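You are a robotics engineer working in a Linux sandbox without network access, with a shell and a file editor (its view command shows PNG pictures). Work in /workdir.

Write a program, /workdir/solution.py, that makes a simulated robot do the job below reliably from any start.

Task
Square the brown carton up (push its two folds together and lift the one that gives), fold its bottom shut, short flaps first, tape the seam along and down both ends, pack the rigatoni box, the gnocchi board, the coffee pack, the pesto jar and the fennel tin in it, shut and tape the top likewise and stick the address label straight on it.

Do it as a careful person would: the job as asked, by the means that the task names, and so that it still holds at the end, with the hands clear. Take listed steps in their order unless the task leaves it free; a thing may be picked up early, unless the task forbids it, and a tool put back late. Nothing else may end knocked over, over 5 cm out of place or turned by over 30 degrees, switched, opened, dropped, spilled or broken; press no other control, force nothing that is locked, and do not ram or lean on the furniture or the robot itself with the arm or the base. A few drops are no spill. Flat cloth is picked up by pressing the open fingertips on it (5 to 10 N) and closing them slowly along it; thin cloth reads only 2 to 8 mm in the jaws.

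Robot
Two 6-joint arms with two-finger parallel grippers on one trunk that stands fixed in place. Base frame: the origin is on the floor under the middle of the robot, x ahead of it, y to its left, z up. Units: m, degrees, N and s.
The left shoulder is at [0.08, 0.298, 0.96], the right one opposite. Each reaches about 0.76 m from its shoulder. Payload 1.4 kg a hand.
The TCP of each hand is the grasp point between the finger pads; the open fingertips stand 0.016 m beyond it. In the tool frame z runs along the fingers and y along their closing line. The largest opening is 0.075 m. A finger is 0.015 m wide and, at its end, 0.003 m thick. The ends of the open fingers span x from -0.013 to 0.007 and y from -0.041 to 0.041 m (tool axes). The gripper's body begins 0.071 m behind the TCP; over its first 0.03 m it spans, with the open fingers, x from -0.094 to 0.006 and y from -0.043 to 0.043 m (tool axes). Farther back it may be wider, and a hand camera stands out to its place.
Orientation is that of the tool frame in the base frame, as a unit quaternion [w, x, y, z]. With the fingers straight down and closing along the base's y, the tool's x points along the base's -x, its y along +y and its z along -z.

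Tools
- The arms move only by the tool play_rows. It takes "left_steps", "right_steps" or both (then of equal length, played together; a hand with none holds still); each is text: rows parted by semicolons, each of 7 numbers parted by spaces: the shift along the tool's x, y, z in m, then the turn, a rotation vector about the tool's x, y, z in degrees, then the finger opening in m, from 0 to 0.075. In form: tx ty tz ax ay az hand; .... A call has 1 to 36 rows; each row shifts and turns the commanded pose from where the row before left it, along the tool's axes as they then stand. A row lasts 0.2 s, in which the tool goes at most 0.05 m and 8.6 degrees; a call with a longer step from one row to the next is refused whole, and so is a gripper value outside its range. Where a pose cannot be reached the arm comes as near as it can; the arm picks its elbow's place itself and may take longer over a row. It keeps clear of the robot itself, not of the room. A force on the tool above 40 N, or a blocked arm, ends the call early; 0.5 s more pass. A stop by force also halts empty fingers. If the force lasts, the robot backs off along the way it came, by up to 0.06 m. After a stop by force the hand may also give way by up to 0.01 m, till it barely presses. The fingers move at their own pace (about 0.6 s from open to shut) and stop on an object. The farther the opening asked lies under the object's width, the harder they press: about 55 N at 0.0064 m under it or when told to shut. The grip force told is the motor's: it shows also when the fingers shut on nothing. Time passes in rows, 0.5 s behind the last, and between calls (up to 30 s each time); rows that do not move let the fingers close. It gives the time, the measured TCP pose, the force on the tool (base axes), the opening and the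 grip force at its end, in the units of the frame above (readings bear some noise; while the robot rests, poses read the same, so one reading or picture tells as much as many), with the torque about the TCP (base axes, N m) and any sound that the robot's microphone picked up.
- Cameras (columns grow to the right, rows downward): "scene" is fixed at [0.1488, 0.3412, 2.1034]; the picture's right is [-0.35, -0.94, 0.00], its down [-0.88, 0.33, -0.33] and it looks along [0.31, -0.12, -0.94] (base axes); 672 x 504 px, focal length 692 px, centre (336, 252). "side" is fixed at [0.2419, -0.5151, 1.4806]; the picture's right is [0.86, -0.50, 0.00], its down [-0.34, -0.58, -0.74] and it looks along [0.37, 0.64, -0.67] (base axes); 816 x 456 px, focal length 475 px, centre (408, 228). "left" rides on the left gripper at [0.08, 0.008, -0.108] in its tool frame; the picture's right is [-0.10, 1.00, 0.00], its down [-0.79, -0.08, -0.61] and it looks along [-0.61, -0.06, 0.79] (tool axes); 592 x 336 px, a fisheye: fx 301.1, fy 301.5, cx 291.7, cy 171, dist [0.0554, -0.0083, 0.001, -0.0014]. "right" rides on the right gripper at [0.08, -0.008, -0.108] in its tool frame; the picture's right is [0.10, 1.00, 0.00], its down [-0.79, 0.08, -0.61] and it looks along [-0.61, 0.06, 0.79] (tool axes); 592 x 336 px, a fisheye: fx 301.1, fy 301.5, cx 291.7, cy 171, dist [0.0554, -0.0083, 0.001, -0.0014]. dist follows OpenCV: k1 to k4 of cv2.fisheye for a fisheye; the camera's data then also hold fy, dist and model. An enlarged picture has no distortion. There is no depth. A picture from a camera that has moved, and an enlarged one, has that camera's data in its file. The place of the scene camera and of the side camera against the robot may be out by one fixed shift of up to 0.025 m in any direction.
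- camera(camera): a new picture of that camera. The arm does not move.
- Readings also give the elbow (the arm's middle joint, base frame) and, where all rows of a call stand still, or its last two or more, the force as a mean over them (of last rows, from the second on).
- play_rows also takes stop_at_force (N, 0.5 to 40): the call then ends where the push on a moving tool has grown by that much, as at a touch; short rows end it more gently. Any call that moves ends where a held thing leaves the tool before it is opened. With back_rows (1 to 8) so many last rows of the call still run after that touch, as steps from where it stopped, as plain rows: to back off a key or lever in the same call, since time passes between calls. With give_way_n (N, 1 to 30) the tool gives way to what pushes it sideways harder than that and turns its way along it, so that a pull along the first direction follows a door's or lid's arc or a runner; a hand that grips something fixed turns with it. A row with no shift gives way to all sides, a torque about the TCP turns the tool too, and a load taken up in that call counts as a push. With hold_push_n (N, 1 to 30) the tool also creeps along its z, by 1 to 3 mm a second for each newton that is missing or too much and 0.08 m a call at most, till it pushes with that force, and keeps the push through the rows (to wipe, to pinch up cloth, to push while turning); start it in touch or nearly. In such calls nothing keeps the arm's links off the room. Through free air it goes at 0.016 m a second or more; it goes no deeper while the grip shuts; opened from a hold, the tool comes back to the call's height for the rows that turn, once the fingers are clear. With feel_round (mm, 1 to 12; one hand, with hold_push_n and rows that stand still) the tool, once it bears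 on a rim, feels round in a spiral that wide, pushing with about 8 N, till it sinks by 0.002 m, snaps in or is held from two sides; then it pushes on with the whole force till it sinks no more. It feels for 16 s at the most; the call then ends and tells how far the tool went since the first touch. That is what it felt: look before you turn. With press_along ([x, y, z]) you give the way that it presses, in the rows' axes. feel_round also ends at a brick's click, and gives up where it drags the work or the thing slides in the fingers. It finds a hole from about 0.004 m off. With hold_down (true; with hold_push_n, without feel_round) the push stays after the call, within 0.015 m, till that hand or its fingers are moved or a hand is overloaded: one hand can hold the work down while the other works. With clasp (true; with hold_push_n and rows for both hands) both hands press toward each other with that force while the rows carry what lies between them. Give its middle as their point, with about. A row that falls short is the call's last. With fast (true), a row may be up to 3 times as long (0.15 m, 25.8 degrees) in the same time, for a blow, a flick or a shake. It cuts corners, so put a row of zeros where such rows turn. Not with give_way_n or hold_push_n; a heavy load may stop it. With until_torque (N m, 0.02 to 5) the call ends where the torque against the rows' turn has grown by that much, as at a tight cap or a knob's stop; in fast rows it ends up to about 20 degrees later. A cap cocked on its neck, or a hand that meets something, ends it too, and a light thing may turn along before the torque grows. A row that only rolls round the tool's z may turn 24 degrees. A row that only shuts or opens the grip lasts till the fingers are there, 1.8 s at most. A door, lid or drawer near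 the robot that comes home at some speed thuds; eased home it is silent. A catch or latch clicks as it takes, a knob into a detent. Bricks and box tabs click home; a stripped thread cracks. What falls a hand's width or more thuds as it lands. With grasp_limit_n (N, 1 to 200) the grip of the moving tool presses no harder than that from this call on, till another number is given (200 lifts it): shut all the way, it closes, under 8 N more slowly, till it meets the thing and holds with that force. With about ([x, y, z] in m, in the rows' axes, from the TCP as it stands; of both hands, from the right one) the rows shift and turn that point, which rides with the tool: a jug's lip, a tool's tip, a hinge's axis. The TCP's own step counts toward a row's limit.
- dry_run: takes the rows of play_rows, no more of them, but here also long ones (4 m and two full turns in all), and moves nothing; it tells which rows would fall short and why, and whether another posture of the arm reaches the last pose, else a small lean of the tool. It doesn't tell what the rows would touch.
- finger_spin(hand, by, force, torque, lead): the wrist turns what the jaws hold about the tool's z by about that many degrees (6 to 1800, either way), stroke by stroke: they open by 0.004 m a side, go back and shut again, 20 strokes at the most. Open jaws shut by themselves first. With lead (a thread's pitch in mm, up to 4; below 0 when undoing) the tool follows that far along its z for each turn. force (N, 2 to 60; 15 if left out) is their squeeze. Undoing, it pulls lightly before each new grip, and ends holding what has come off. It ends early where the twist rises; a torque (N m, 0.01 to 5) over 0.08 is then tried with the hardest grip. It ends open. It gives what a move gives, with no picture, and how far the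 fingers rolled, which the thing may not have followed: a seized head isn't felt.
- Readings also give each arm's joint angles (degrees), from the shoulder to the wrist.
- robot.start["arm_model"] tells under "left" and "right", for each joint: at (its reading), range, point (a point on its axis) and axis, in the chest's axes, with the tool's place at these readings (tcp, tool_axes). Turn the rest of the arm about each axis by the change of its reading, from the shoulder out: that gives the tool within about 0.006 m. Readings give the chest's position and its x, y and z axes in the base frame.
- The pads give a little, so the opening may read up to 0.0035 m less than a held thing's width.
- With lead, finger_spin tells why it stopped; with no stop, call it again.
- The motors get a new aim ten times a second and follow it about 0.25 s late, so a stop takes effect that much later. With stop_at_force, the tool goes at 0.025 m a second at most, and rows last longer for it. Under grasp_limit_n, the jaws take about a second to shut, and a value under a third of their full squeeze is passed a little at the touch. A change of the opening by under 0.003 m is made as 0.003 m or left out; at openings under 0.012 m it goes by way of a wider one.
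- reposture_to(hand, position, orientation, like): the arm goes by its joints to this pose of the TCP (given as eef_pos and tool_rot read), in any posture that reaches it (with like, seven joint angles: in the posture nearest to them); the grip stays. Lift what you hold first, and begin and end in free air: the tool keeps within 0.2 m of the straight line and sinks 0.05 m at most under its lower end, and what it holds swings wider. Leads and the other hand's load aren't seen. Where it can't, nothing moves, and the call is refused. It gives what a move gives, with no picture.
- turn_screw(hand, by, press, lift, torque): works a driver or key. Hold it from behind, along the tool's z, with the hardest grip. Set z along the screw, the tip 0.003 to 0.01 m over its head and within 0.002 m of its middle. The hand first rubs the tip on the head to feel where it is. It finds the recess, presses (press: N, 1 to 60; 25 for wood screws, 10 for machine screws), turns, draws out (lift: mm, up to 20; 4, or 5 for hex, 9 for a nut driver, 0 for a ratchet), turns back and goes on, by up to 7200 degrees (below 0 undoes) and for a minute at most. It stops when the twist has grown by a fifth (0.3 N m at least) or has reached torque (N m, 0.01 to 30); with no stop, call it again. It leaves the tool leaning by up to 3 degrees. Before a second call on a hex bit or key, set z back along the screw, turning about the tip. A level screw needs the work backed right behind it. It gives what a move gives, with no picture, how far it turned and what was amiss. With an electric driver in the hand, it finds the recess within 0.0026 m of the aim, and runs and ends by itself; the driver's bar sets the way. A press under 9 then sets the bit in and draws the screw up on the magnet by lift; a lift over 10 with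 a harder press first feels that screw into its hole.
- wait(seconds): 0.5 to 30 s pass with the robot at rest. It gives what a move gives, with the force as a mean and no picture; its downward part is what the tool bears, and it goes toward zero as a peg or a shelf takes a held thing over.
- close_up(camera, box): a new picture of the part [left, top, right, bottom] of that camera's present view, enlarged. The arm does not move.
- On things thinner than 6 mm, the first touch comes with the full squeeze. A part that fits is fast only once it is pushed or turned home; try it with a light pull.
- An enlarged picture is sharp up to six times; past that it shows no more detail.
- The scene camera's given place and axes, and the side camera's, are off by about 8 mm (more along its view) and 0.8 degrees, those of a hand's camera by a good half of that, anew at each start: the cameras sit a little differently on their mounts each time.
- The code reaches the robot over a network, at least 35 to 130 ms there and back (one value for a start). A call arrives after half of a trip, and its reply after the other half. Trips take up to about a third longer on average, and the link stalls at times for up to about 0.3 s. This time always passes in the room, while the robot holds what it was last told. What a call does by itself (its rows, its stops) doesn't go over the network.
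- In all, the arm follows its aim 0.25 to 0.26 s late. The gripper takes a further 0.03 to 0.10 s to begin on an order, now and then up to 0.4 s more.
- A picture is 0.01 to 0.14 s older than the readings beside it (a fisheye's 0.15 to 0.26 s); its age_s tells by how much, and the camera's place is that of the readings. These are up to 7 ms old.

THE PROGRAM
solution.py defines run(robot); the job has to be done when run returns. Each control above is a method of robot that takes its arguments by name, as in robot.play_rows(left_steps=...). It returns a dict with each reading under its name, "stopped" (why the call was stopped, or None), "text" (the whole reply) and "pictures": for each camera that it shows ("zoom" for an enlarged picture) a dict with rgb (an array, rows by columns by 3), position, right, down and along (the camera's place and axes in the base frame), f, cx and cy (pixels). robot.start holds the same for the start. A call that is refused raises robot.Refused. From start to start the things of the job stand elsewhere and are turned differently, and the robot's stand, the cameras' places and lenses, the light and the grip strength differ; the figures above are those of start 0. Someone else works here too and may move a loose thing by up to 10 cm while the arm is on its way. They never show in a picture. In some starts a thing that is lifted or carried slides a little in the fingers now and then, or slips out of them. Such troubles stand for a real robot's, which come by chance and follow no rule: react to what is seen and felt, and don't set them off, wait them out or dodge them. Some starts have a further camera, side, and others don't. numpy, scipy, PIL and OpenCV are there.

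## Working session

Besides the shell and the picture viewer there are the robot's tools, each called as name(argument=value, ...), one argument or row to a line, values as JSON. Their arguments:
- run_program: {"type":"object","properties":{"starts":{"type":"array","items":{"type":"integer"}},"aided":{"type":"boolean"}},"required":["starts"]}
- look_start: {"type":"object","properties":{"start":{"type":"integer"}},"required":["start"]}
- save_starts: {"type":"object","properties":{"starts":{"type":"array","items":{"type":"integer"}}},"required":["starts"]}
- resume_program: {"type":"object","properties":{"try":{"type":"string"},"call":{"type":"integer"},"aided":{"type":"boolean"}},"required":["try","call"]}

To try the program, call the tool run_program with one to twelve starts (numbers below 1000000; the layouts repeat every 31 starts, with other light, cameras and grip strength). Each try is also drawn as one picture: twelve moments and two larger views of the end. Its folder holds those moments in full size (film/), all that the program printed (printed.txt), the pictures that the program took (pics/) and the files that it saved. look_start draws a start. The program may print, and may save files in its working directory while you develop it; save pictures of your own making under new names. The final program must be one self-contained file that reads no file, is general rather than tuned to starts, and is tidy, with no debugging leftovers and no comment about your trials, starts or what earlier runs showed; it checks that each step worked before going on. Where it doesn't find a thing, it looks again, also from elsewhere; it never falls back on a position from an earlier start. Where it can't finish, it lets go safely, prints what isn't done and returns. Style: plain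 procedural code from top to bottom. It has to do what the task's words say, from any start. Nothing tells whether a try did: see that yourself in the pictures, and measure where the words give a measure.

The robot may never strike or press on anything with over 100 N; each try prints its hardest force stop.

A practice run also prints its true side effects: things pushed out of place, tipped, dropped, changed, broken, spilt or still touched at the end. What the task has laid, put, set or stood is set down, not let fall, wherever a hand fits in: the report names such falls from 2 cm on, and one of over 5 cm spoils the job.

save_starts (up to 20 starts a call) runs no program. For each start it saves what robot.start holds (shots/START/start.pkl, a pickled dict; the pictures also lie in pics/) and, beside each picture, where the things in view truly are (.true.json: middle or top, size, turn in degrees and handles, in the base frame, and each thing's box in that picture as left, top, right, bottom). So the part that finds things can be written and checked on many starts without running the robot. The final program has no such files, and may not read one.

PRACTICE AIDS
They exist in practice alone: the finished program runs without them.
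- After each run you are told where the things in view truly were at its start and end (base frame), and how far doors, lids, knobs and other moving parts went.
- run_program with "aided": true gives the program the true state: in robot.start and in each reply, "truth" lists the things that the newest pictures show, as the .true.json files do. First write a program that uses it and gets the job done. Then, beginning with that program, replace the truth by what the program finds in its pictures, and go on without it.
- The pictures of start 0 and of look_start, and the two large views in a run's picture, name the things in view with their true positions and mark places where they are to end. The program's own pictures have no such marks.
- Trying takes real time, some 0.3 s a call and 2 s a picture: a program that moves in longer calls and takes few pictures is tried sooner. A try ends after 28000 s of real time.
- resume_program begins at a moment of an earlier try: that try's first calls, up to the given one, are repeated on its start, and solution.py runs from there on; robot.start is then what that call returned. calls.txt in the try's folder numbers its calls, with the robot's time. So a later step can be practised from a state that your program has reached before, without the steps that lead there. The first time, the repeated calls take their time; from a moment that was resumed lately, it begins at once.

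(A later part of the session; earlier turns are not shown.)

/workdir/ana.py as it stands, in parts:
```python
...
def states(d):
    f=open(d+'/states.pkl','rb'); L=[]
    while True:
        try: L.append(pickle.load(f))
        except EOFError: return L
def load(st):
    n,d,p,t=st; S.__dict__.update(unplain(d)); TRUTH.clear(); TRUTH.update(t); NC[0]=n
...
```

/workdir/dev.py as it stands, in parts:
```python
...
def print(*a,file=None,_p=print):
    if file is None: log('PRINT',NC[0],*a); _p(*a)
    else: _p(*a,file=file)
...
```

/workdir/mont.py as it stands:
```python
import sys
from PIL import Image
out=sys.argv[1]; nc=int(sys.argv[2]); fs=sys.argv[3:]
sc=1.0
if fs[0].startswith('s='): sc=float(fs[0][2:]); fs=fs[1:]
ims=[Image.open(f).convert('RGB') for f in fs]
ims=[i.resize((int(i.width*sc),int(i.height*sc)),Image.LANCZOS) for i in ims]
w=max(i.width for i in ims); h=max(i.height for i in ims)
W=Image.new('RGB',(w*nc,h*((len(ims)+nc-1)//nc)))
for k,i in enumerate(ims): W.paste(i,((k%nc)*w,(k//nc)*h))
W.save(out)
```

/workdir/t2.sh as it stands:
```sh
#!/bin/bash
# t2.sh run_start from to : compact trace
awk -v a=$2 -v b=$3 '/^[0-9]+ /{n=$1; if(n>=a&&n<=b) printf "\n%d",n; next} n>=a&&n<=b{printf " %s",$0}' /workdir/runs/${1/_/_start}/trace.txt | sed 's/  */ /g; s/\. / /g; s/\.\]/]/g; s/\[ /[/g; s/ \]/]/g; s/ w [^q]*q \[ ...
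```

View /workdir/runs/063_start65/film.png

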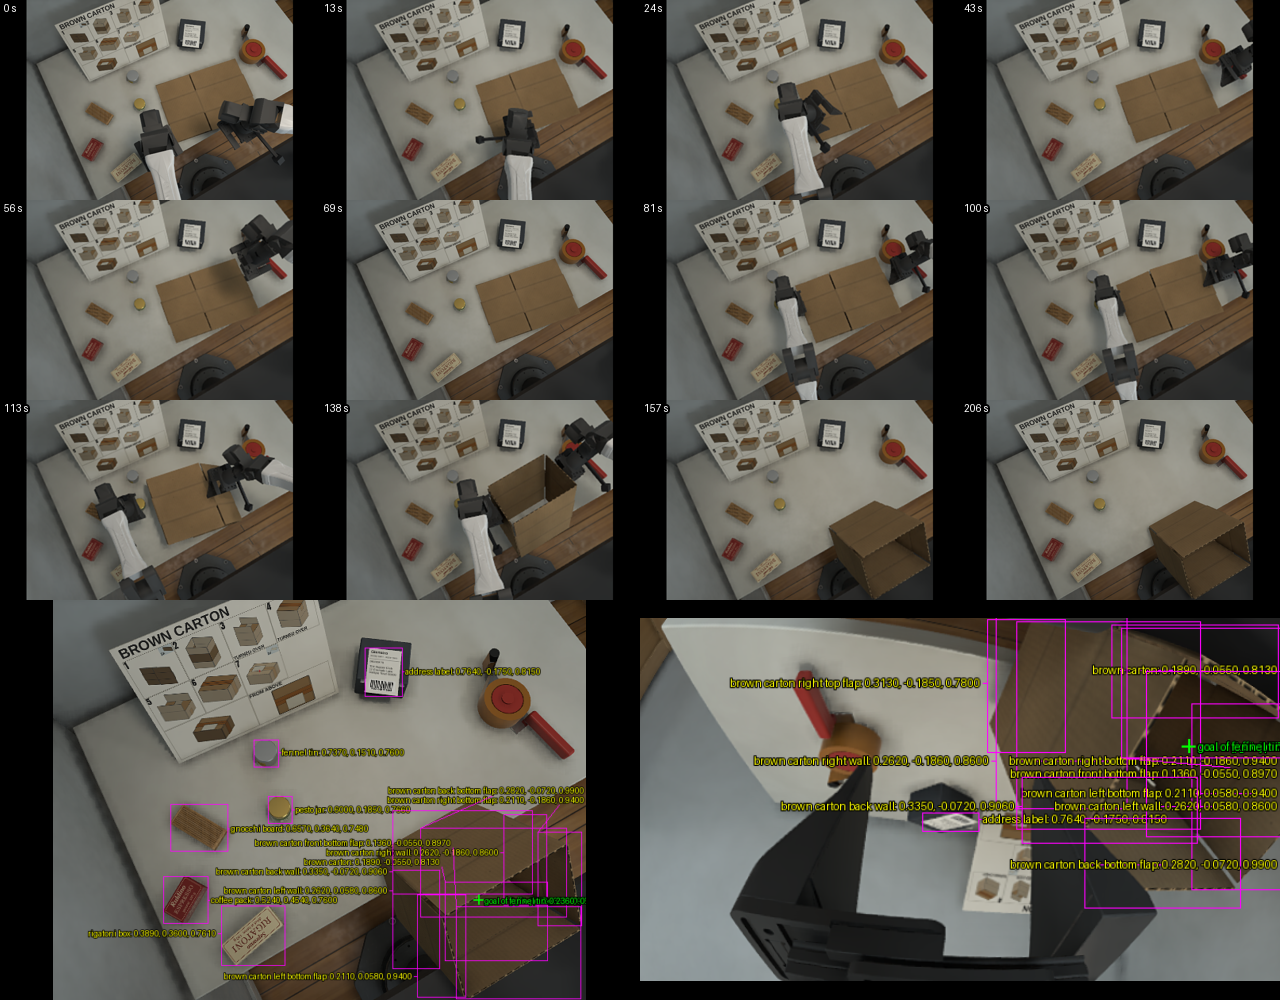

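```bash
cd /workdir; ls runs/063_start65 runs/063_start65/film | tr '\n' ' '; ./t2.sh 063_65 74 84 260; echo; ./t2.sh 063_72 58 66 260; echo; ./t2.sh 063_62 52 66 260; sed -n '/^def swing_walls/,/^def clasping/p' job.py | tail -36
```

```text
runs/063_start65: calls.txt film film.png loc_062.pkl loc_074.pkl loc_091.pkl log.txt mark_s0.pkl mark_s1.pkl p078_hang.pkl p078_hang.png pics printed.txt solution.py states.pkl trace.txt  runs/063_start65/film: 00_0s.png 01_13s.png 02_24s.png 03_43s.png 04_56s.png 05_69s.png 06_81s.png 07_100s.png 08_113s.png 09_138s.png 10_157s.png 11_206s.png 75 l [.468 .084 .928] e [-1 0 -1] ff [0 0 0] F [-1 0 3] r [.41 -.251 .928] e [-2 -1 -2] ff [0 0 0] F [0 -1 3]
76 l [.464 .06 .828] e [1 0 0] ff [0 0 0] F [1 0 4] r [.415 -.226 .828] e [0 -1 -1] ff [0 0 0] F [0 -1 4]
77 l [.46 .039 .828] e [-2 -2 1] ff [-1 -7 0] F [1 6 0] r [.418 -.205 .828] e [-1 0 -1] ff [1 7 0] F [-1 -6 -4]
78 l [.42 .084 .946] e [-3 0 0] ff [0 -7 0] F [2 4 1] r [.42 -.164 .946] e [0 1 1] ff [0 7 0] F [0 -5 1]
80 l [.42 .084 .912] e [-6 -1 3] ff [0 -7 0] F [-2 6 3] r [.42 -.164 .912] e [-4 1 3] ff [0 7 0] F [1 -6 4]
81 l [.42 .11 .912] e [1 -1 -3] ff [0 0 0] F [5 -1 0] r [.42 -.19 .912] e [1 0 0] ff [0 0 0] F [-6 0 0]
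82 l [.42 .13 1.012] e [-2 0 -2] ff [0 0 0] F [1 -1 0] r [.42 -.21 1.012] e [0 1 -2] ff [0 0 0] F [5 0 2]
83 l [.35 .17 1.051] e [1 0 -2] ff [0 0 0] F [4 0 3] r [.35 -.25 1.051] e [1 1 0] ff [0 0 0] F [3 -1 2]

59 l [.484 .188 .841] e [1 3 0] ff [0 0 0] F [-9 1 0] r [.487 -.254 .844] e [-1 -1 1] ff [0 0 0] F [4 -1 1]
60 l [.484 .188 .745] e [-2 0 4] ff [0 0 0] F [-8 2 8] r [.487 -.254 .748] e [2 -1 2] ff [0 0 0] F [-1 1 2]
61 l [.484 .186 .741] e [-3 1 5] ff [0 0 -8] F [-4 0 16]
62 r [.487 -.252 .744] e [1 -6 -2] ff [0 0 -8] F [-1 0 7]
63 l [.484 .184 .741] e [-4 -68 27] ff [0 -28 -8] F [4 0 -2] r [.487 -.246 .758] e [-4 69 35] ff [0 28 -1] F [0 0 -2]
64 l [.484 .184 .741] e [0 -19 6] ff [0 -6 -1] F [4 0 1] r [.487 -.118 .91] e [-3 14 3] ff [0 7 -4] F [-7 -1 -1]
65 l [.484 .192 .755] e [0 0 -2] ff [0 0 0] F [2 -2 -1] r [.488 -.248 .802] e [-1 1 2] ff [0 0 0] F [-3 0 1]
66 l [.484 .192 .885] e [-3 -1 0] ff [0 0 0] F [5 0 -1] r [.488 -.248 .932] e [-1 1 -4] ff [0 0 0] F [-2 0 -4]

52 l [.458 .19 .749] e [0 -1 0] ff [0 0 0] F [-1 0 2] r [.456 -.248 .749] e [-3 -1 2] ff [0 0 0] F [0 1 2]
53 l [.458 .18 .744] e [-3 -4 -1] ff [0 -4 -2] F [-2 5 2] r [.456 -.238 .744] e [-3 4 0] ff [0 4 -2] F [1 -3 1]
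54 l [.378 .16 .744] e [0 -3 -1] ff [0 -4 -2] F [4 2 -1] r [.376 -.258 .744] e [-1 3 0] ff [0 4 -2] F [2 -1 -1]
55 l [.378 .165 .864] e [2 -1 -3] ff [0 0 0] F [0 1 -3] r [.376 -.263 .864] e [-1 0 -1] ff [0 0 0] F [0 0 -4]
56 l [.357 .161 .916] e [0 0 -1] ff [0 0 0] F [2 0 1] r [.357 -.259 .916] e [0 -1 0] ff [0 0 0] F [2 1 1]
60 l [.434 .167 .841] e [0 -1 0] ff [0 0 0] F [-4 0 1] r [.427 -.275 .844] e [3 0 1] ff [0 0 0] F [-3 0 0]
61 l [.434 .167 .745] e [1 -1 1] ff [0 0 0] F [0 0 2] r [.427 -.275 .748] e [0 -1 1] ff [0 0 0] F [0 0 2]
62 l [.434 .165 .741] e [-1 4 -2] ff [0 0 -8] F [3 2 6]
63 r [.427 -.273 .744] e [0 -8 -4] ff [0 0 -8] F [2 0 7]
64 l [.434 .163 .741] e [-4 -11 1] ff [0 -28 -8] F [6 19 1] r [.427 -.267 .758] e [0 13 4] ff [0 28 -1] F [-1 -20 0]
65 l [.434 .163 .741] e [2 -9 1] ff [0 -6 -1] F [-4 2 -1] r [.43 -.139 .91] e [-3 7 1] ff [0 7 -4] F [-1 -2 1]
66 l [.434 .171 .755] e [-1 -2 -2] ff [0 0 0] F [6 -2 -2] r [.427 -.269 .802] e [-1 1 1] ff [0 0 0] F [-3 1 1]
           for t in np.linspace(0, 1, 11)]
    play({"left": [at_left_fold(*at) for at in arc], "right": [round_right_fold(*at) for at in arc]}, step=0.012, rest=1)
    peek('ninety')
    base = end
    play({"left": [at_left_fold(base, 100, 4)], "right": [round_right_fold(base, 100, 6, 7)]}, step=0.008, rest=1)
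    peek('hundred')
    last = S.cmd["left"]
    play({"left": [Way(drawn_back(last, by).p + 0.5 * by * base.F @ Y, last.R) for by in (0.01, 0.06, 0.15)],
          "right": [round_right_fold(base, angle, 3, 11) for angle in (102, 106, 112)]}, step=0.015)
    play({"right": [round_right_fold(base, angle, 1, ramp(angle, [112, 135], [12, 8])) for angle in (118, 126, 132, 139)]}, step=0.012, rest=1)
    peek('over')
    call("wait", seconds=5)
    play({"right": [round_right_fold(base, angle, 0, ramp(angle, [95, 130], [0, 5])) for angle in range(130, 79, -10)]
          + [round_right_fold(base, 80, 0, 0, 0.015, back) for back in (0, 0.07)]}, step=0.02)


def square_up(box):
    gaps_to_try = iter((0.0145, 0.0125, 0.017, 0.0145))
    for tries in range(7):
        if box.angle < 10:
            box = make_room(box, 5 if tries else 22)
        base = base_of(box)
        if box.angle < 10:
            tried(break_creases, base, need(next(gaps_to_try, 0), "the folds do not give"))
            fit = locate(*lying_on(base, (20, 2, 35)))
        else:
            end = roomy_base(base, box.angle)
            tried(swing_walls, base, box.angle, end)
            fit = locate(*lying_on(end, (88, 65, 45)), box)
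        box = lying(middle_of(fit.box), heading(fit.box.F), max(2.0, fit.shape[0]))
        if 72 < box.angle < 108:
            return lying(middle_of(box), heading(box.F))
    raise Unfinished("the walls do not stay square")


def clasping(middle, yaw, pitches, half, newtons=0.0):
```

```bash
cd /workdir; python3 mont.py v/m.png 3 s=0.6 runs/063_start65/p079_hang.png $(ls runs/063_start{62,63,66,67,73}/p*_hang.png | awk -F/ '!s[$2]++')
```

```text
Traceback (most recent call last):
  File "/workdir/mont.py", line 6, in <module>
    ims=[Image.open(f).convert('RGB') for f in fs]
         ~~~~~~~~~~^^^
FileNotFoundError: [Errno 2] No such file or directory: 'runs/063_start65/p079_hang.png'
```

View /workdir/v/m.png

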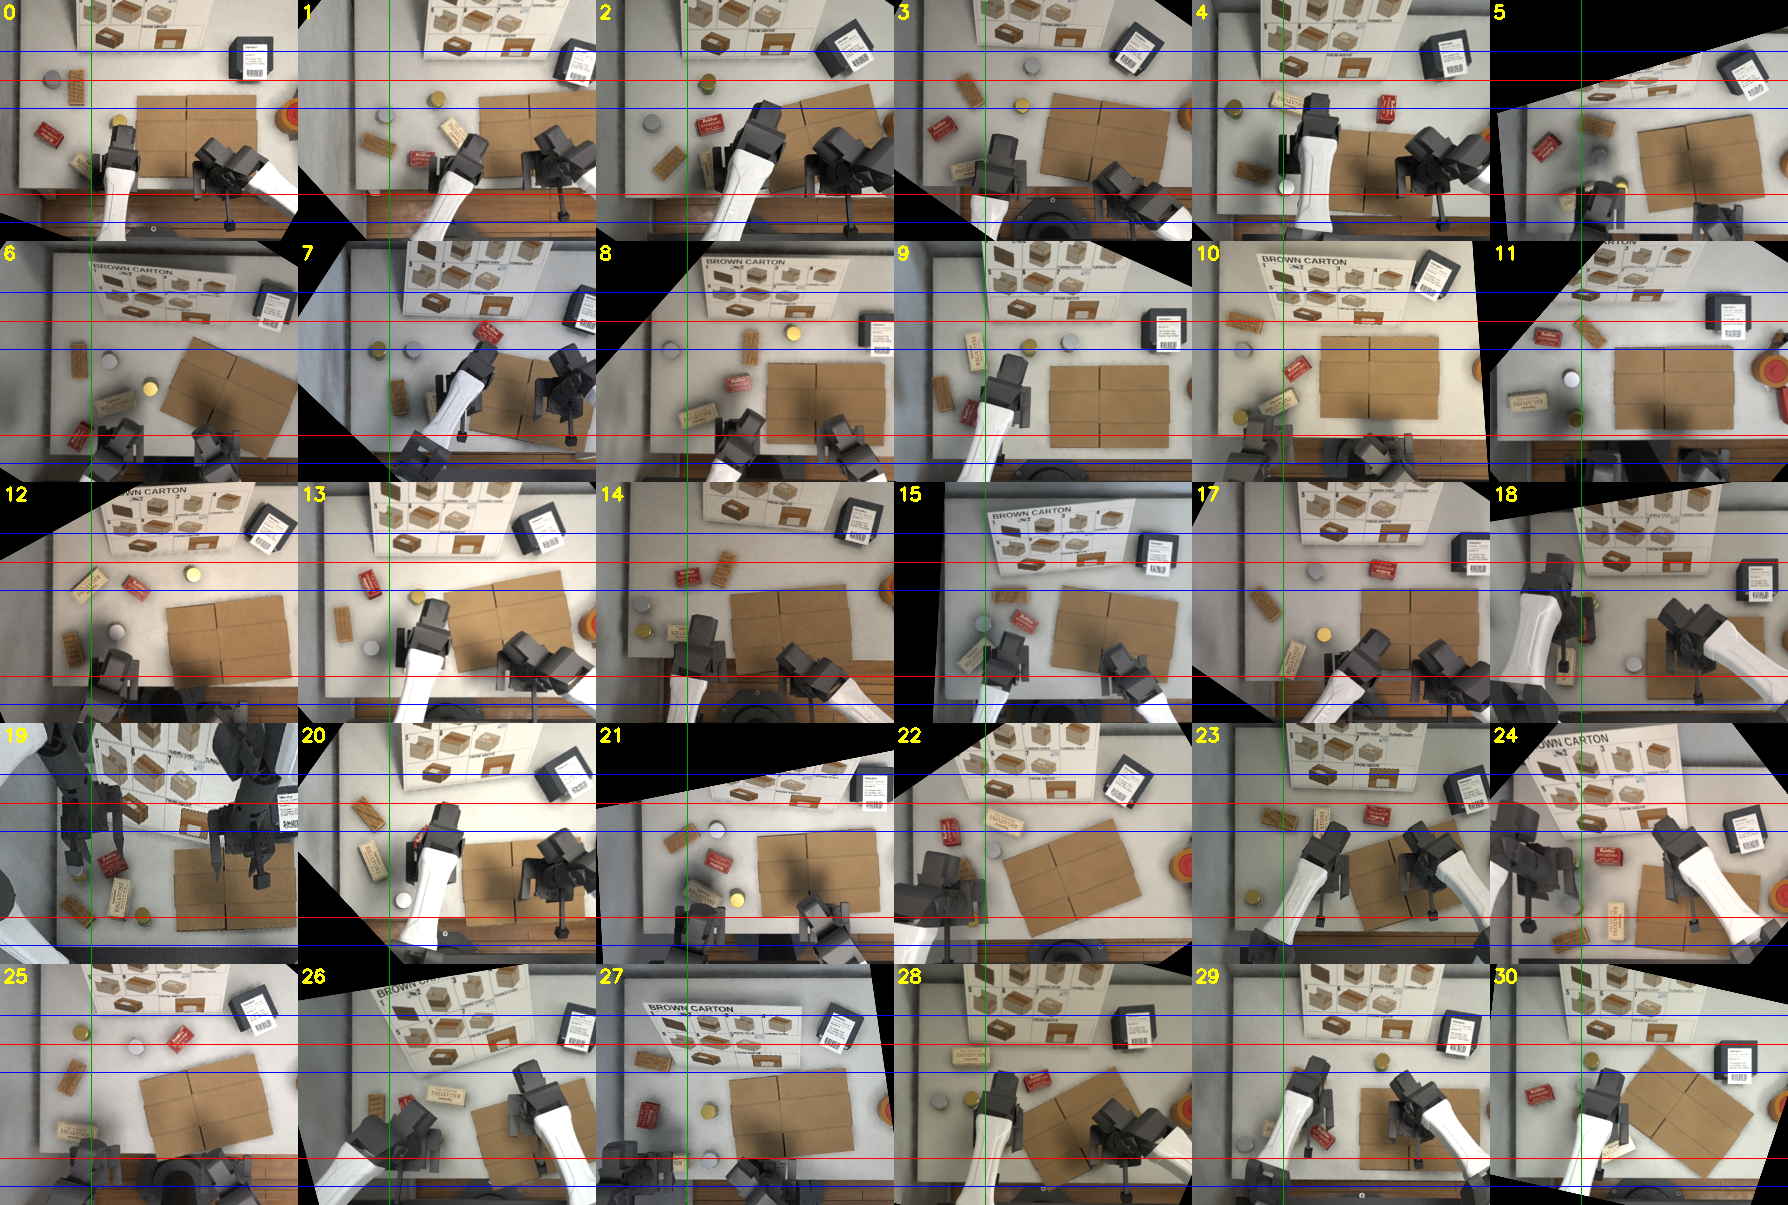

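```bash
cd /workdir; python3 mont.py v/m.png 3 s=0.55 runs/063_start65/p078_hang.png $(ls runs/063_start{62,63,66,67,73}/p*_hang.png | awk -F/ '!s[$2]++'); cat plan.py
```

```text
CAMERA = vec(0.08, 0, -0.108)
REST = vec(8, -55, 130, 75, 90, 0)
ROLLER, HUB, HANDLE, GUN_MASS = 0.012, vec(-0.099, 0.06, 0), vec(-0.193, 0.036, -0.003), vec(-0.113, 0.045, 0)


def block(middle, yaw, length, breadth, top, bottom=TABLE):
    return vec(middle[0], middle[1], (top + bottom) / 2), rz(yaw), vec(length, breadth, top - bottom) / 2


STAND = block((0, 0), 0, 0.316, 0.86, 0.893, 0.82)


def loose_blocks(without=None):
    """The goods on the table, the label's feeder and the tape gun."""
    blocks = [block(at.p, at.yaw, S.shapes[name].size[0], S.shapes[name].size[-1], at.p[2])
              for name, at in S.goods.items() if name != without]
    if S.label:
        blocks.append(block(S.label.p + 0.026 * rz(S.label.yaw) @ X, S.label.yaw, 0.15, 0.14, 0.82))
    if S.gun:
        G = rz(S.gun.yaw)
        blocks += [block(S.gun.p, S.gun.yaw, 0.11, 0.11, 0.8), block(S.gun.p + G @ vec(-0.04, -0.035, 0), S.gun.yaw, 0.32, 0.06, 0.8)]
    return blocks


def room_blocks():
    """The table, the robot's stand, all that lies to the left of the goods, and the leaflet's place behind them."""
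    return [block((0.5, 0), 0, 3, 3, TABLE, 0), STAND,
            block((0.5, S.bounds[1] + 0.5), 0, 3, 1, 2), block((S.bounds[0] + 0.5, 0.11), 0, 1, 0.46, 1.0)]


def carton_block(box):
    return block(box.c, heading(box.F), 2 * HALF_WIDE + 0.01, 2 * HALF_LONG + 0.01, box.c[2] + FLAP * cos(min(box.upper)))


def gaps(points, blocks):
    """How far each point is from the nearest block."""
    middle, F, half = (np.array(part) for part in zip(*blocks))
    d = np.abs(np.einsum("...mj,mjk->...mk", points[..., None, :] - middle, F)) - half
    return (np.linalg.norm(np.maximum(d, 0), axis=-1) + np.minimum(d.max(-1), 0)).min(-1)


def to_spare(hand, way):
    """How many degrees the joints have left at a waypoint; below 0, it is out of reach."""
    errors = S.errors[hand]
    q, spare = solve_arm(hand, way.p - errors[6:9], way.R)
    return min(spare + 3, (q - errors[:6] - LIMITS[:, 0]).min(), (LIMITS[:, 1] - q + errors[:6]).min(), q[2] - 24 + min(spare, 0))


def strain(pairs, blocks=()):
    """How many degrees the joints lack for these waypoints of the hands, plus the millimetres that they lack in room."""
    total = 0.0
    for hand, way in (item for pair in pairs for item in pair.items()):
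        points, radii = arm_balls(hand, way)
        elbow_bound = ramp(points[-1, 0], [-0.05, 0.15], [0.38, S.bounds[1]])
        lacks = [0.028 - (gaps(points, [STAND]) - radii).min(), points[-1, 1] + radii[-1] - elbow_bound]
        if blocks:
            lacks.append(0.012 - (gaps(points, blocks) - radii).min())
        total += max(0, 3 - to_spare(hand, way)) + 1000 * np.maximum(0, lacks).sum()
    return total


def cheapest(options, extra):
    """Of pairs of a cost and a choice, the one that costs least when the extra cost of its choice is added."""
    best = (np.inf, None)
    for cost, choice in sorted(options, key=lambda option: option[0]):
        if cost < best[0]:
            best = min(best, (cost + extra(choice), choice), key=lambda option: option[0])
    return best


def arm_balls(hand, way):
    """The arm from its elbow on, as middles and radii."""
    q = solve_arm(hand, way.p, way.R)[0]
    shoulder, elbow, pitch, wrist, _, _ = arm_points(hand, q)
    half = (0.075 if way.grip is None else way.grip) / 2
    fingers = [(x, s * y, z, r) for s in (1, -1) for x, y, z, r in
               ((0.003, half + 0.001, 0.012, 0.003), (-0.009, half + 0.001, 0.012, 0.003), (-0.004, half + 0.006, -0.015, 0.007),
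                (-0.03, half + 0.006, -0.015, 0.007), (-0.012, half + 0.022, -0.058, 0.009), (-0.07, half + 0.022, -0.058, 0.009),
                (-0.005, 0.035, -0.083, 0.012), (-0.083, 0.035, -0.083, 0.012))]
    own = np.array(fingers + [(-0.044, 0, -0.125, 0.032), (-0.044, 0, -0.166, 0.035), (*CAMERA, 0.022)])
    motor = wrist + 0.065 * unit(np.cross(np.cross(Z, pitch - shoulder), pitch - wrist))
    points = np.vstack([way.p + own[:, :3] @ way.R.T, motor, np.linspace(pitch, elbow, 5)])
    return points, np.r_[own[:, 3], 0.03, [0.042] * 5]


def leeway(hand, way, blocks):
    """The room between the arm and the blocks."""
    points, radii = arm_balls(hand, way)
    return (gaps(points, blocks) - radii).min()


def get_to(goals, rest=0):
    """Like travel, with a second try after backing off."""
    if not tried(travel, goals, rest):
        travel(goals, rest)


def look_at(hand, target, distance, azimuths, blocks=()):
    """Takes a picture of the target with the hand's camera, from as steeply above as the arm allows."""
    blocks, now = [*blocks, *room_blocks(), *loose_blocks()], solve_arm(hand, *S.cmd[hand][:2])[0]

    def view(azimuth, tilt):
        R = tool(azimuth, tilt - 20)
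        way = Way(target - distance * tool(azimuth, tilt) @ Z - R @ CAMERA, R, 0.075)
        swing = np.abs(solve_arm(hand, way.p, R)[0] - now).max()
        return tilt + 0.1 * swing + 9999 * max(0, 0.025 - leeway(hand, way, blocks)) + 50 * strain([{hand: way}]), way

    get_to({hand: min((view(a, t) for a in azimuths for t in range(0, 61, 10)), key=lambda v: v[0])[1]}, rest=1)
    return snap(hand)


def free_spot(ideal, work, yaws=(0,), extra=lambda box: 0):
    """The carton as near to the ideal as it stands well on the table, is clear of other things, and lets the hands work."""
    shifts, options = np.arange(-0.18, 0.181, 0.01), []
    moves = np.stack(np.meshgrid(shifts, shifts, [0.0]), -1).reshape(-1, 3)
    for yaw in yaws:
        box = moved(ideal, (0, 0, yaw))
        rim = np.array([on(box, a * HALF_WIDE, b * HALF_LONG, up) for a in (-1, -0.5, 0, 0.5, 1) for b in np.linspace(-1, 1, 7)
                        for up in (-WALL, -0.04, 0.02, FLAP)]) * vec(1, 1, 0) + (TABLE + 0.01) * Z
        gap = np.array([gaps(moves + point, loose_blocks()) for point in np.unique(rim.round(3), axis=0)]).min(0)
        short = np.maximum(S.edge + 0.09 - middle_of(box)[0], 0.19 - rim[:, 0].min()) - moves[:, 0]
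        costs = np.linalg.norm(moves, axis=1) + 0.002 * abs(yaw) + 10 * np.maximum(0, 0.02 - gap) + 20 * np.maximum(0, short)
        options += [(costs[k], moved(box, moves[k])) for k in np.argsort(costs)[:250]]
    return cheapest(options, lambda box: 0.008 * (strain(work(box), loose_blocks()) + extra(box)))[1]


def watch(box):
    """Puts both hands up beside the carton, with their cameras on it."""
    middle = middle_of(box)
    get_to({h: tip(vec(min(middle[0] - 0.07, 0.36), middle[1] + 0.21 * s, middle[2] + 0.17), tool(-65 * s, 28), 0.075)
            for h, s in SIDE.items()}, rest=1)


def carton_pictures(box):
    return [snap("scene", middle_of(box), 0.25), snap("left"), snap("right")]


def go_to_rest():
    rest = {h: Way(*arm_points(h, REST)[4:], 0.075) for h in SIDE}
    away = {h: way for h, way in rest.items() if np.linalg.norm(way.p - S.cmd[h].p) > 0.001 or h in S.adrift}
    if away:
        get_to(away)


def best_fit(pics, guesses, reach, turns=(0,)):
    """The best fit that begins at one of the guesses or, while none is good, within the reach of them."""
    steps = np.arange(-reach, reach + 0.01, 0.06)
    shifts = [(x, y, a) for a in turns for x in steps for y in steps] + [(0, 0, 20), (0, 0, -20)]
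    fits = []
    for shift in sorted(shifts, key=lambda shift: np.linalg.norm(shift * vec(1, 1, 0.004))):
        fits += [fit_carton(pics, moved(box, shift)) for box in guesses]
        if max(fit.support for fit in fits) > 0.6:
            break
    return max(fits, key=lambda fit: fit.support)


def locate(*guesses):
    """Looks where the carton is and how it stands. If it isn't near a guess, looks for it with the arms out of the way."""
    watch(guesses[0])
    fit = best_fit(carton_pictures(guesses[0]), guesses, 0.06)
    if fit.support < 0.42:
        go_to_rest()
        scene = snap("scene", middle_of(guesses[0]), 0.4)
        rough = best_fit([scene], guesses, 0.18, (0, 30, -30)).box
        watch(rough)
        fit = best_fit([scene, snap("left"), snap("right")], [rough, *guesses], 0.06)
        need(fit.support > 0.3, "the carton is not to be seen as it should stand")
    S.around = [carton_block(fit.box)]
    return fit
```

View /workdir/v/m.png

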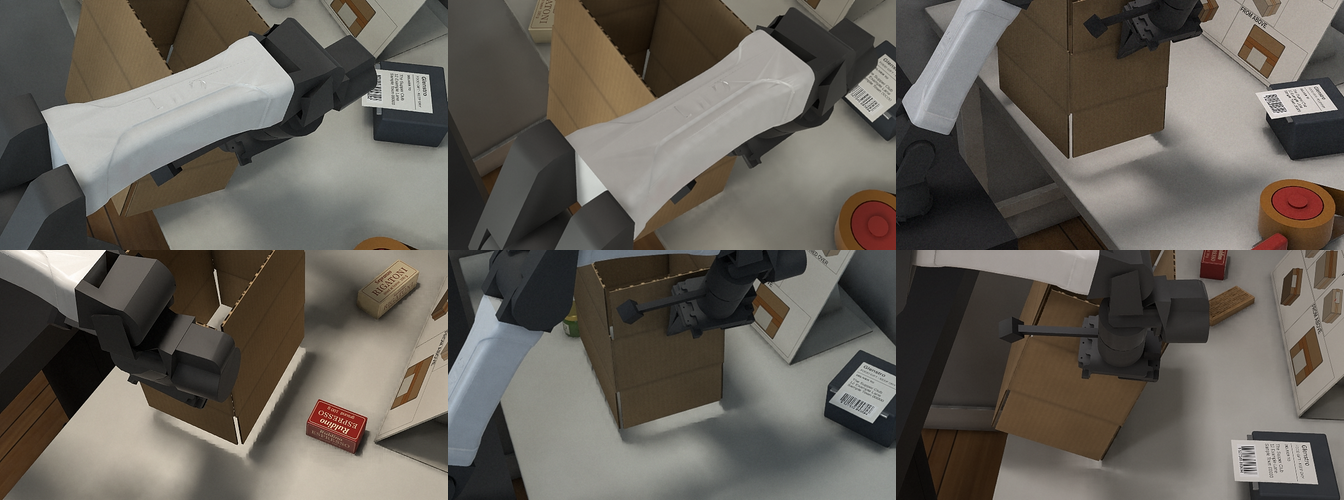

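```bash
cd /workdir; cat ana.py | head -30; cat > /tmp/h.py <<'E'
import pickle,glob,re,numpy as np,sys
np.set_printoptions(precision=3,suppress=True,linewidth=200)
for d in sorted(glob.glob('/workdir/runs/06[23]_*')):
    hs=sorted(int(re.search(r'p(\d+)_hang',f).group(1)) for f in glob.glob(d+'/p*_hang.png'))
    if not hs: continue
    f=open(d+'/states.pkl','rb'); out=''
    while True:
        try: x=pickle.load(f)
        except EOFError: break
        if x[0]==hs[0]+2:
            T={k[13:]:np.array(t['centre']) for k,t in x[3].items() if t['call']==hs[0]+1 and 'carton' in k}
            tl=[]
            for s in('left','right','front','back'):
                if s+' bottom flap' in T and s+' top flap' in T: v=T[s+' bottom flap']-T[s+' top flap']; tl.append(round(np.degrees(np.arctan2(v[0],v[2])),1))
                elif s+' bottom flap' in T and s+' wall' in T: v=T[s+' bottom flap']-T[s+' wall']; tl.append(round(np.degrees(np.arctan2(v[0],v[2])),1))
            print(d[-11:],'edge %.3f'%x[1]['edge'],'cmd',np.array(x[1]['cmd']['left'][2][0]).round(3),'tilt',*tl,{k:T[k] for k in('right top flap','right wall') if k in T}); break
E
python3 /tmp/h.py
```

```text
import pickle,sys,glob,numpy as np
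src=''.join(open(f).read() for f in ['kin.py','mot.py','see.py','plan.py','job.py','pack.py'])+open('dev.py').read()
exec(src)
def states(d):
    f=open(d+'/states.pkl','rb'); L=[]
    while True:
        try: L.append(pickle.load(f))
        except EOFError: return L
def load(st):
    n,d,p,t=st; S.__dict__.update(unplain(d)); TRUTH.clear(); TRUTH.update(t); NC[0]=n
import json
def picture(d,name,st=None):
    j=json.load(open(d+'/pics/'+name+'.json')); cam=name.split('_')[1]; cam='scene' if cam=='zoom' else cam
    pic={k:(vec(*v) if isinstance(v,list) and k!='dist' else v) for k,v in j.items()}; pic['rgb']=np.array(Image.open(d+'/pics/'+name+'.png').convert('RGB'))
    S.last={}
    for h in SIDE:
        q=Rot.from_matrix(S.sent[h][1]).as_quat(); S.last.update({h+'_eef_pos':list(S.sent[h][0]),h+'_tool_rot':[q[3],*q[:3]],h+'_grip_width':S.cmd[h].grip})
    return developed(pic,cam)
def out(*a): sys.stdout.write(' '.join(map(str,a))+'\n')
log=lambda *a:0
def picmap(d):
    calls=[l.split() for l in open(d+'/calls.txt')]; n=[int(c[0]) for c in calls if c[-1] in('camera','close_up')]
    names=sorted(f.split('/')[-1][:-4] for f in glob.glob(d+'/pics/*.png') if not f.split('/')[-1].startswith('000'))
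    names.sort(key=lambda s:int(s.split('_')[0])); return dict(zip(n,names))
062_start33 edge 0.270 cmd [0.418 0.092 0.926] tilt {}
062_start49 edge 0.180 cmd [0.418 0.072 0.926] tilt {}
062_start51 edge 0.275 cmd [0.418 0.092 0.926] tilt {}
062_start52 edge 0.215 cmd [0.418 0.092 0.926] tilt {}
062_start54 edge 0.225 cmd [0.418 0.092 0.926] tilt {}
062_start55 edge 0.180 cmd [0.418 0.092 0.926] tilt {}
062_start56 edge 0.330 cmd [0.418 0.092 0.926] tilt {}
062_start57 edge 0.225 cmd [0.368 0.082 0.926] tilt {}
062_start58 edge 0.220 cmd [0.418 0.092 0.926] tilt {}
062_start60 edge 0.215 cmd [0.418 0.092 0.926] tilt {}
062_start61 edge 0.220 cmd [0.418 0.092 0.926] tilt {}
063_start62 edge 0.325 cmd [0.418 0.092 0.926] tilt {}
063_start63 edge 0.335 cmd [0.428 0.012 0.926] tilt {}
063_start65 edge 0.315 cmd [0.418 0.092 0.926] tilt {}
063_start66 edge 0.215 cmd [0.418 0.092 0.926] tilt {}
063_start67 edge 0.165 cmd [0.418 0.092 0.926] tilt {}
063_start68 edge 0.220 cmd [0.418 0.042 0.926] tilt {}
063_start69 edge 0.210 cmd [0.418 0.092 0.926] tilt {}
063_start70 edge 0.215 cmd [0.418 0.062 0.926] tilt {}
063_start71 edge 0.220 cmd [0.418 0.092 0.926] tilt {}
063_start73 edge 0.270 cmd [0.418 0.092 0.926] tilt {}
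063_start74 edge 0.275 cmd [0.418 0.092 0.926] tilt {}
```

```bash
cd /workdir; sed -i 's/if x\[0\]==hs\[0\]+2:/if x[0]>hs[0]:/; s/t\[.call.\]==hs\[0\]+1/t["call"]>=hs[0]/' /tmp/h.py; python3 - <<'E'
import pickle
f=open('/workdir/runs/063_start65/states.pkl','rb')
while True:
    try: x=pickle.load(f)
    except EOFError: break
    if x[0] in (78,80,81,82): print(x[0],[(k[13:],t['call'],t['centre']) for k,t in x[3].items() if 'carton' in k and t['call']>=78])
E
```

```text
Traceback (most recent call last):
  File "<stdin>", line 6, in <module>
KeyError: 'centre'
```

```bash
cd /workdir; sed -i "s/T={k\[13:\]:np.array(t\['centre'\])/T={k[13:]:np.array(t['centre'])/; s/and 'carton' in k}/and 'carton' in k and 'centre' in t}/" /tmp/h.py; python3 /tmp/h.py | cut -c1-200
```

```text
062_start33 edge 0.270 cmd [0.418 0.092 0.926] tilt 3.0 3.0 {'right top flap': array([ 0.42 , -0.161,  0.793]), 'right wall': array([ 0.425, -0.16 ,  0.888])}
062_start49 edge 0.180 cmd [0.418 0.072 0.926] tilt 3.9 3.9 4.1 {'right top flap': array([ 0.397, -0.18 ,  0.79 ]), 'right wall': array([ 0.403, -0.18 ,  0.885])}
062_start51 edge 0.275 cmd [0.418 0.092 0.926] tilt 5.7 5.8 {'right top flap': array([ 0.401, -0.164,  0.794]), 'right wall': array([ 0.411, -0.164,  0.888])}
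062_start52 edge 0.215 cmd [0.418 0.092 0.926] tilt 0.3 0.0 {'right top flap': array([ 0.43 , -0.156,  0.793]), 'right wall': array([ 0.43 , -0.154,  0.888])}
062_start54 edge 0.225 cmd [0.418 0.092 0.926] tilt 0.0 0.0 0.0 {'right top flap': array([ 0.423, -0.159,  0.788]), 'right wall': array([ 0.423, -0.159,  0.882])}
062_start55 edge 0.180 cmd [0.418 0.092 0.926] tilt -0.6 -0.3 -0.6 {'right top flap': array([ 0.419, -0.154,  0.787]), 'right wall': array([ 0.419, -0.155,  0.882])}
062_start56 edge 0.330 cmd [0.418 0.092 0.926] tilt -1.2 -1.5 -1.2 {'right top flap': array([ 0.421, -0.16 ,  0.789]), 'right wall': array([ 0.419, -0.16 ,  0.884])}
062_start57 edge 0.225 cmd [0.368 0.082 0.926] tilt 0.0 0.0 0.0 {'right top flap': array([ 0.351, -0.175,  0.786]), 'right wall': array([ 0.351, -0.176,  0.881])}
062_start58 edge 0.220 cmd [0.418 0.092 0.926] tilt -2.4 -2.4 -2.3 {'right top flap': array([ 0.43 , -0.158,  0.79 ]), 'right wall': array([ 0.426, -0.159,  0.885])}
062_start60 edge 0.215 cmd [0.418 0.092 0.926] tilt 0.0 0.0 0.0 {'right top flap': array([ 0.425, -0.158,  0.786]), 'right wall': array([ 0.426, -0.159,  0.881])}
062_start61 edge 0.220 cmd [0.418 0.092 0.926] tilt 1.8 1.8 2.3 {'right top flap': array([ 0.407, -0.167,  0.79 ]), 'right wall': array([ 0.41 , -0.168,  0.885])}
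063_start62 edge 0.325 cmd [0.418 0.092 0.926] tilt 12.2 12.2 12.2 {'right top flap': array([ 0.384, -0.162,  0.8  ]), 'right wall': array([ 0.404, -0.162,  0.892])}
063_start63 edge 0.335 cmd [0.428 0.012 0.926] tilt 2.4 2.1 {'right top flap': array([ 0.423, -0.238,  0.793]), 'right wall': array([ 0.427, -0.238,  0.888])}
063_start65 edge 0.315 cmd [0.418 0.092 0.926] tilt 17.8 17.8 {'right top flap': array([ 0.392, -0.164,  0.806]), 'right wall': array([ 0.421, -0.162,  0.897])}
063_start66 edge 0.215 cmd [0.418 0.092 0.926] tilt 0.0 0.0 0.0 {'right top flap': array([ 0.429, -0.158,  0.786]), 'right wall': array([ 0.429, -0.159,  0.881])}
063_start67 edge 0.165 cmd [0.418 0.092 0.926] tilt 0.0 0.0 0.0 {'right top flap': array([ 0.427, -0.16 ,  0.786]), 'right wall': array([ 0.427, -0.162,  0.881])}
063_start68 edge 0.220 cmd [0.418 0.042 0.926] tilt 14.0 14.3 {'right top flap': array([ 0.396, -0.212,  0.801]), 'right wall': array([ 0.42 , -0.211,  0.893])}
063_start69 edge 0.210 cmd [0.418 0.092 0.926] tilt 1.5 1.5 {'right top flap': array([ 0.44 , -0.157,  0.789]), 'right wall': array([ 0.443, -0.158,  0.884])}
063_start70 edge 0.215 cmd [0.418 0.062 0.926] tilt 2.4 2.4 {'right top flap': array([ 0.426, -0.187,  0.79 ]), 'right wall': array([ 0.43 , -0.187,  0.885])}
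063_start71 edge 0.220 cmd [0.418 0.092 0.926] tilt 8.5 8.5 {'right top flap': array([ 0.406, -0.162,  0.795]), 'right wall': array([ 0.42 , -0.161,  0.889])}
063_start73 edge 0.270 cmd [0.418 0.092 0.926] tilt 14.9 14.9 14.7 {'right top flap': array([ 0.38 , -0.162,  0.803]), 'right wall': array([ 0.405, -0.162,  0.895])}
063_start74 edge 0.275 cmd [0.418 0.092 0.926] tilt -0.9 -1.2 -1.2 {'right top flap': array([ 0.42 , -0.161,  0.788]), 'right wall': array([ 0.418, -0.161,  0.883])}
```

```bash
cd /workdir; ./t2.sh 063_72 71 102 170 | grep -v 'e \[.*ff \[0 0 0\].*ff \[0 0 0\]' ; ls runs/063_start72/film; for s in 62 63 65 66 67 68 69 70 71 73 74; do echo -n "$s: "; grep -a -A1 'play_rows' runs/063_start$s/trace.txt | grep -a -m1 'ff \[ *-\?0\. *-\?0\. *-8\.\]' | sed 's/  */ /g' | cut -c1-125; done
```

```text
73 l [.484 .202 .741] e [-4 -3 8] ff [0 0 -8] F [0 0 19]
74 r [.486 -.236 .744] e [2 -4 -3] ff [0 0 -8] F [-3 0 6]
75 l [.484 .2 .741] e [-3 -67 26] ff [0 -28 -8] F [-5 0 0] r [.486 -.229 .758] e [-5 67 37] ff [0 28 -1] F [3 0 -1]
76 l [.484 .2 .741] e [1 -21 6] ff [0 -6 -1] F [0 -1 1] r [.486 -.101 .91] e [-4 14 5] ff [0 7 -4] F [-7 -2 -1]
85 l [.486 .218 .741] e [-15 -6 11] ff [0 0 -8] F [-7 0 18]
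86 r [.484 -.221 .745] e [-1 -5 -3] ff [0 0 -8] F [-7 0 7]
87 l [.486 .216 .741] e [-4 -69 26] ff [0 -28 -8] F [-3 0 0] r [.484 -.215 .759] e [-5 67 38] ff [0 28 -1] F [6 -1 -2]
88 l [.486 .216 .741] e [-1 -21 6] ff [0 -6 -1] F [4 -1 1] r [.486 -.087 .911] e [-4 16 5] ff [0 7 -4] F [-6 -2 -1]
97 l [.489 .232 .741] e [-5 -2 12] ff [0 0 -8] F [-4 1 23]
98 r [.483 -.206 .744] e [-1 -5 -3] ff [0 0 -8] F [5 -2 7]
99 l [.489 .23 .741] e [-3 -69 25] ff [0 -28 -8] F [-1 0 0] r [.483 -.199 .758] e [-5 66 37] ff [0 28 -1] F [5 -1 -1]
100 l [.489 .23 .741] e [-1 -22 6] ff [0 -6 -1] F [-4 -1 2] r [.486 -.072 .91] e [-4 15 4] ff [0 7 -4] F [-3 -1 0]
00_0s.png
01_14s.png
02_29s.png
03_48s.png
04_70s.png
05_72s.png
06_94s.png
07_106s.png
08_131s.png
09_155s.png
10_173s.png
11_204s.png
62:  l cmd [0.434 0.165 0.741] err [-1. 4. -2.] rot [ 1. -0. -0.] ff [ 0. 0. -8.] F [3. 2. 6.] w 0.0000 q [10.9, 48.7, 0.0, 90.4,
63:  l cmd [0.449 0.005 0.741] err [ 2. -2. 3.] rot [-1. -1. -0.] ff [ 0. 0. -8.] F [ 1. -2. 13.] w 0.0000 q [28.5, 60.8, 0.0, 64
65:  l cmd [0.504 0.114 0.741] err [ 2. 4. -2.] rot [ 1. -0. -0.] ff [ 0. 0. -8.] F [ 7. -1. 7.] w 0.0000 q [16.5, 69.1, 0.0, 48.
66:  l cmd [0.381 0.191 0.741] err [ 0. 5. -3.] rot [ 2. -0. -0.] ff [ 0. 0. -8.] F [4. 1. 5.] w 0.0000 q [8.3, 39.3, 0.0, 108.0,
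67:  l cmd [0.394 0.11 0.741] err [-2. 5. -4.] rot [ 2. -0. -0.] ff [ 0. 0. -8.] F [-4. 2. 6.] w 0.0000 q [21.3, 39.5, 0.0, 107.0
68:  l cmd [0.514 0.088 0.741] err [-1. 5. -3.] rot [ 1. -1. 0.] ff [ 0. 0. -8.] F [-9. 3. 6.] w 0.0000 q [18.9, 76.7, 0.0, 33.7,
69:  l cmd [ 0.419 -0.007 0.741] err [ 1. 8. -4.] rot [ 2. -1. -0.] ff [ 0. 0. -8.] F [-1. 1. 3.] w 0.0000 q [32.0, 59.9, 0.0, 67
70:  l cmd [0.38 0.066 0.741] err [-1. 7. -4.] rot [ 2. -0. 0.] ff [ 0. 0. -8.] F [-2. 2. 6.] w 0.0000 q [25.9, 43.6, 0.0, 100.0,
71:  l cmd [0.4 0.145 0.741] err [-0. 6. -4.] rot [ 2. -0. -0.] ff [ 0. 0. -8.] F [-4. 0. 4.] w 0.0000 q [14.5, 42.2, 0.0, 102.3,
73:  l cmd [0.457 0.22 0.741] err [-0. 5. -3.] rot [ 1. -0. -0.] ff [ 0. 0. -8.] F [4. 0. 5.] w 0.0000 q [3.5, 51.4, 0.0, 84.8, 4
74:  l cmd [0.389 0.075 0.741] err [-2. 8. -5.] rot [ 2. -0. -0.] ff [ 0. 0. -8.] F [-1. 0. 4.] w 0.0000 q [25.4, 41.9, 0.0, 103.
```

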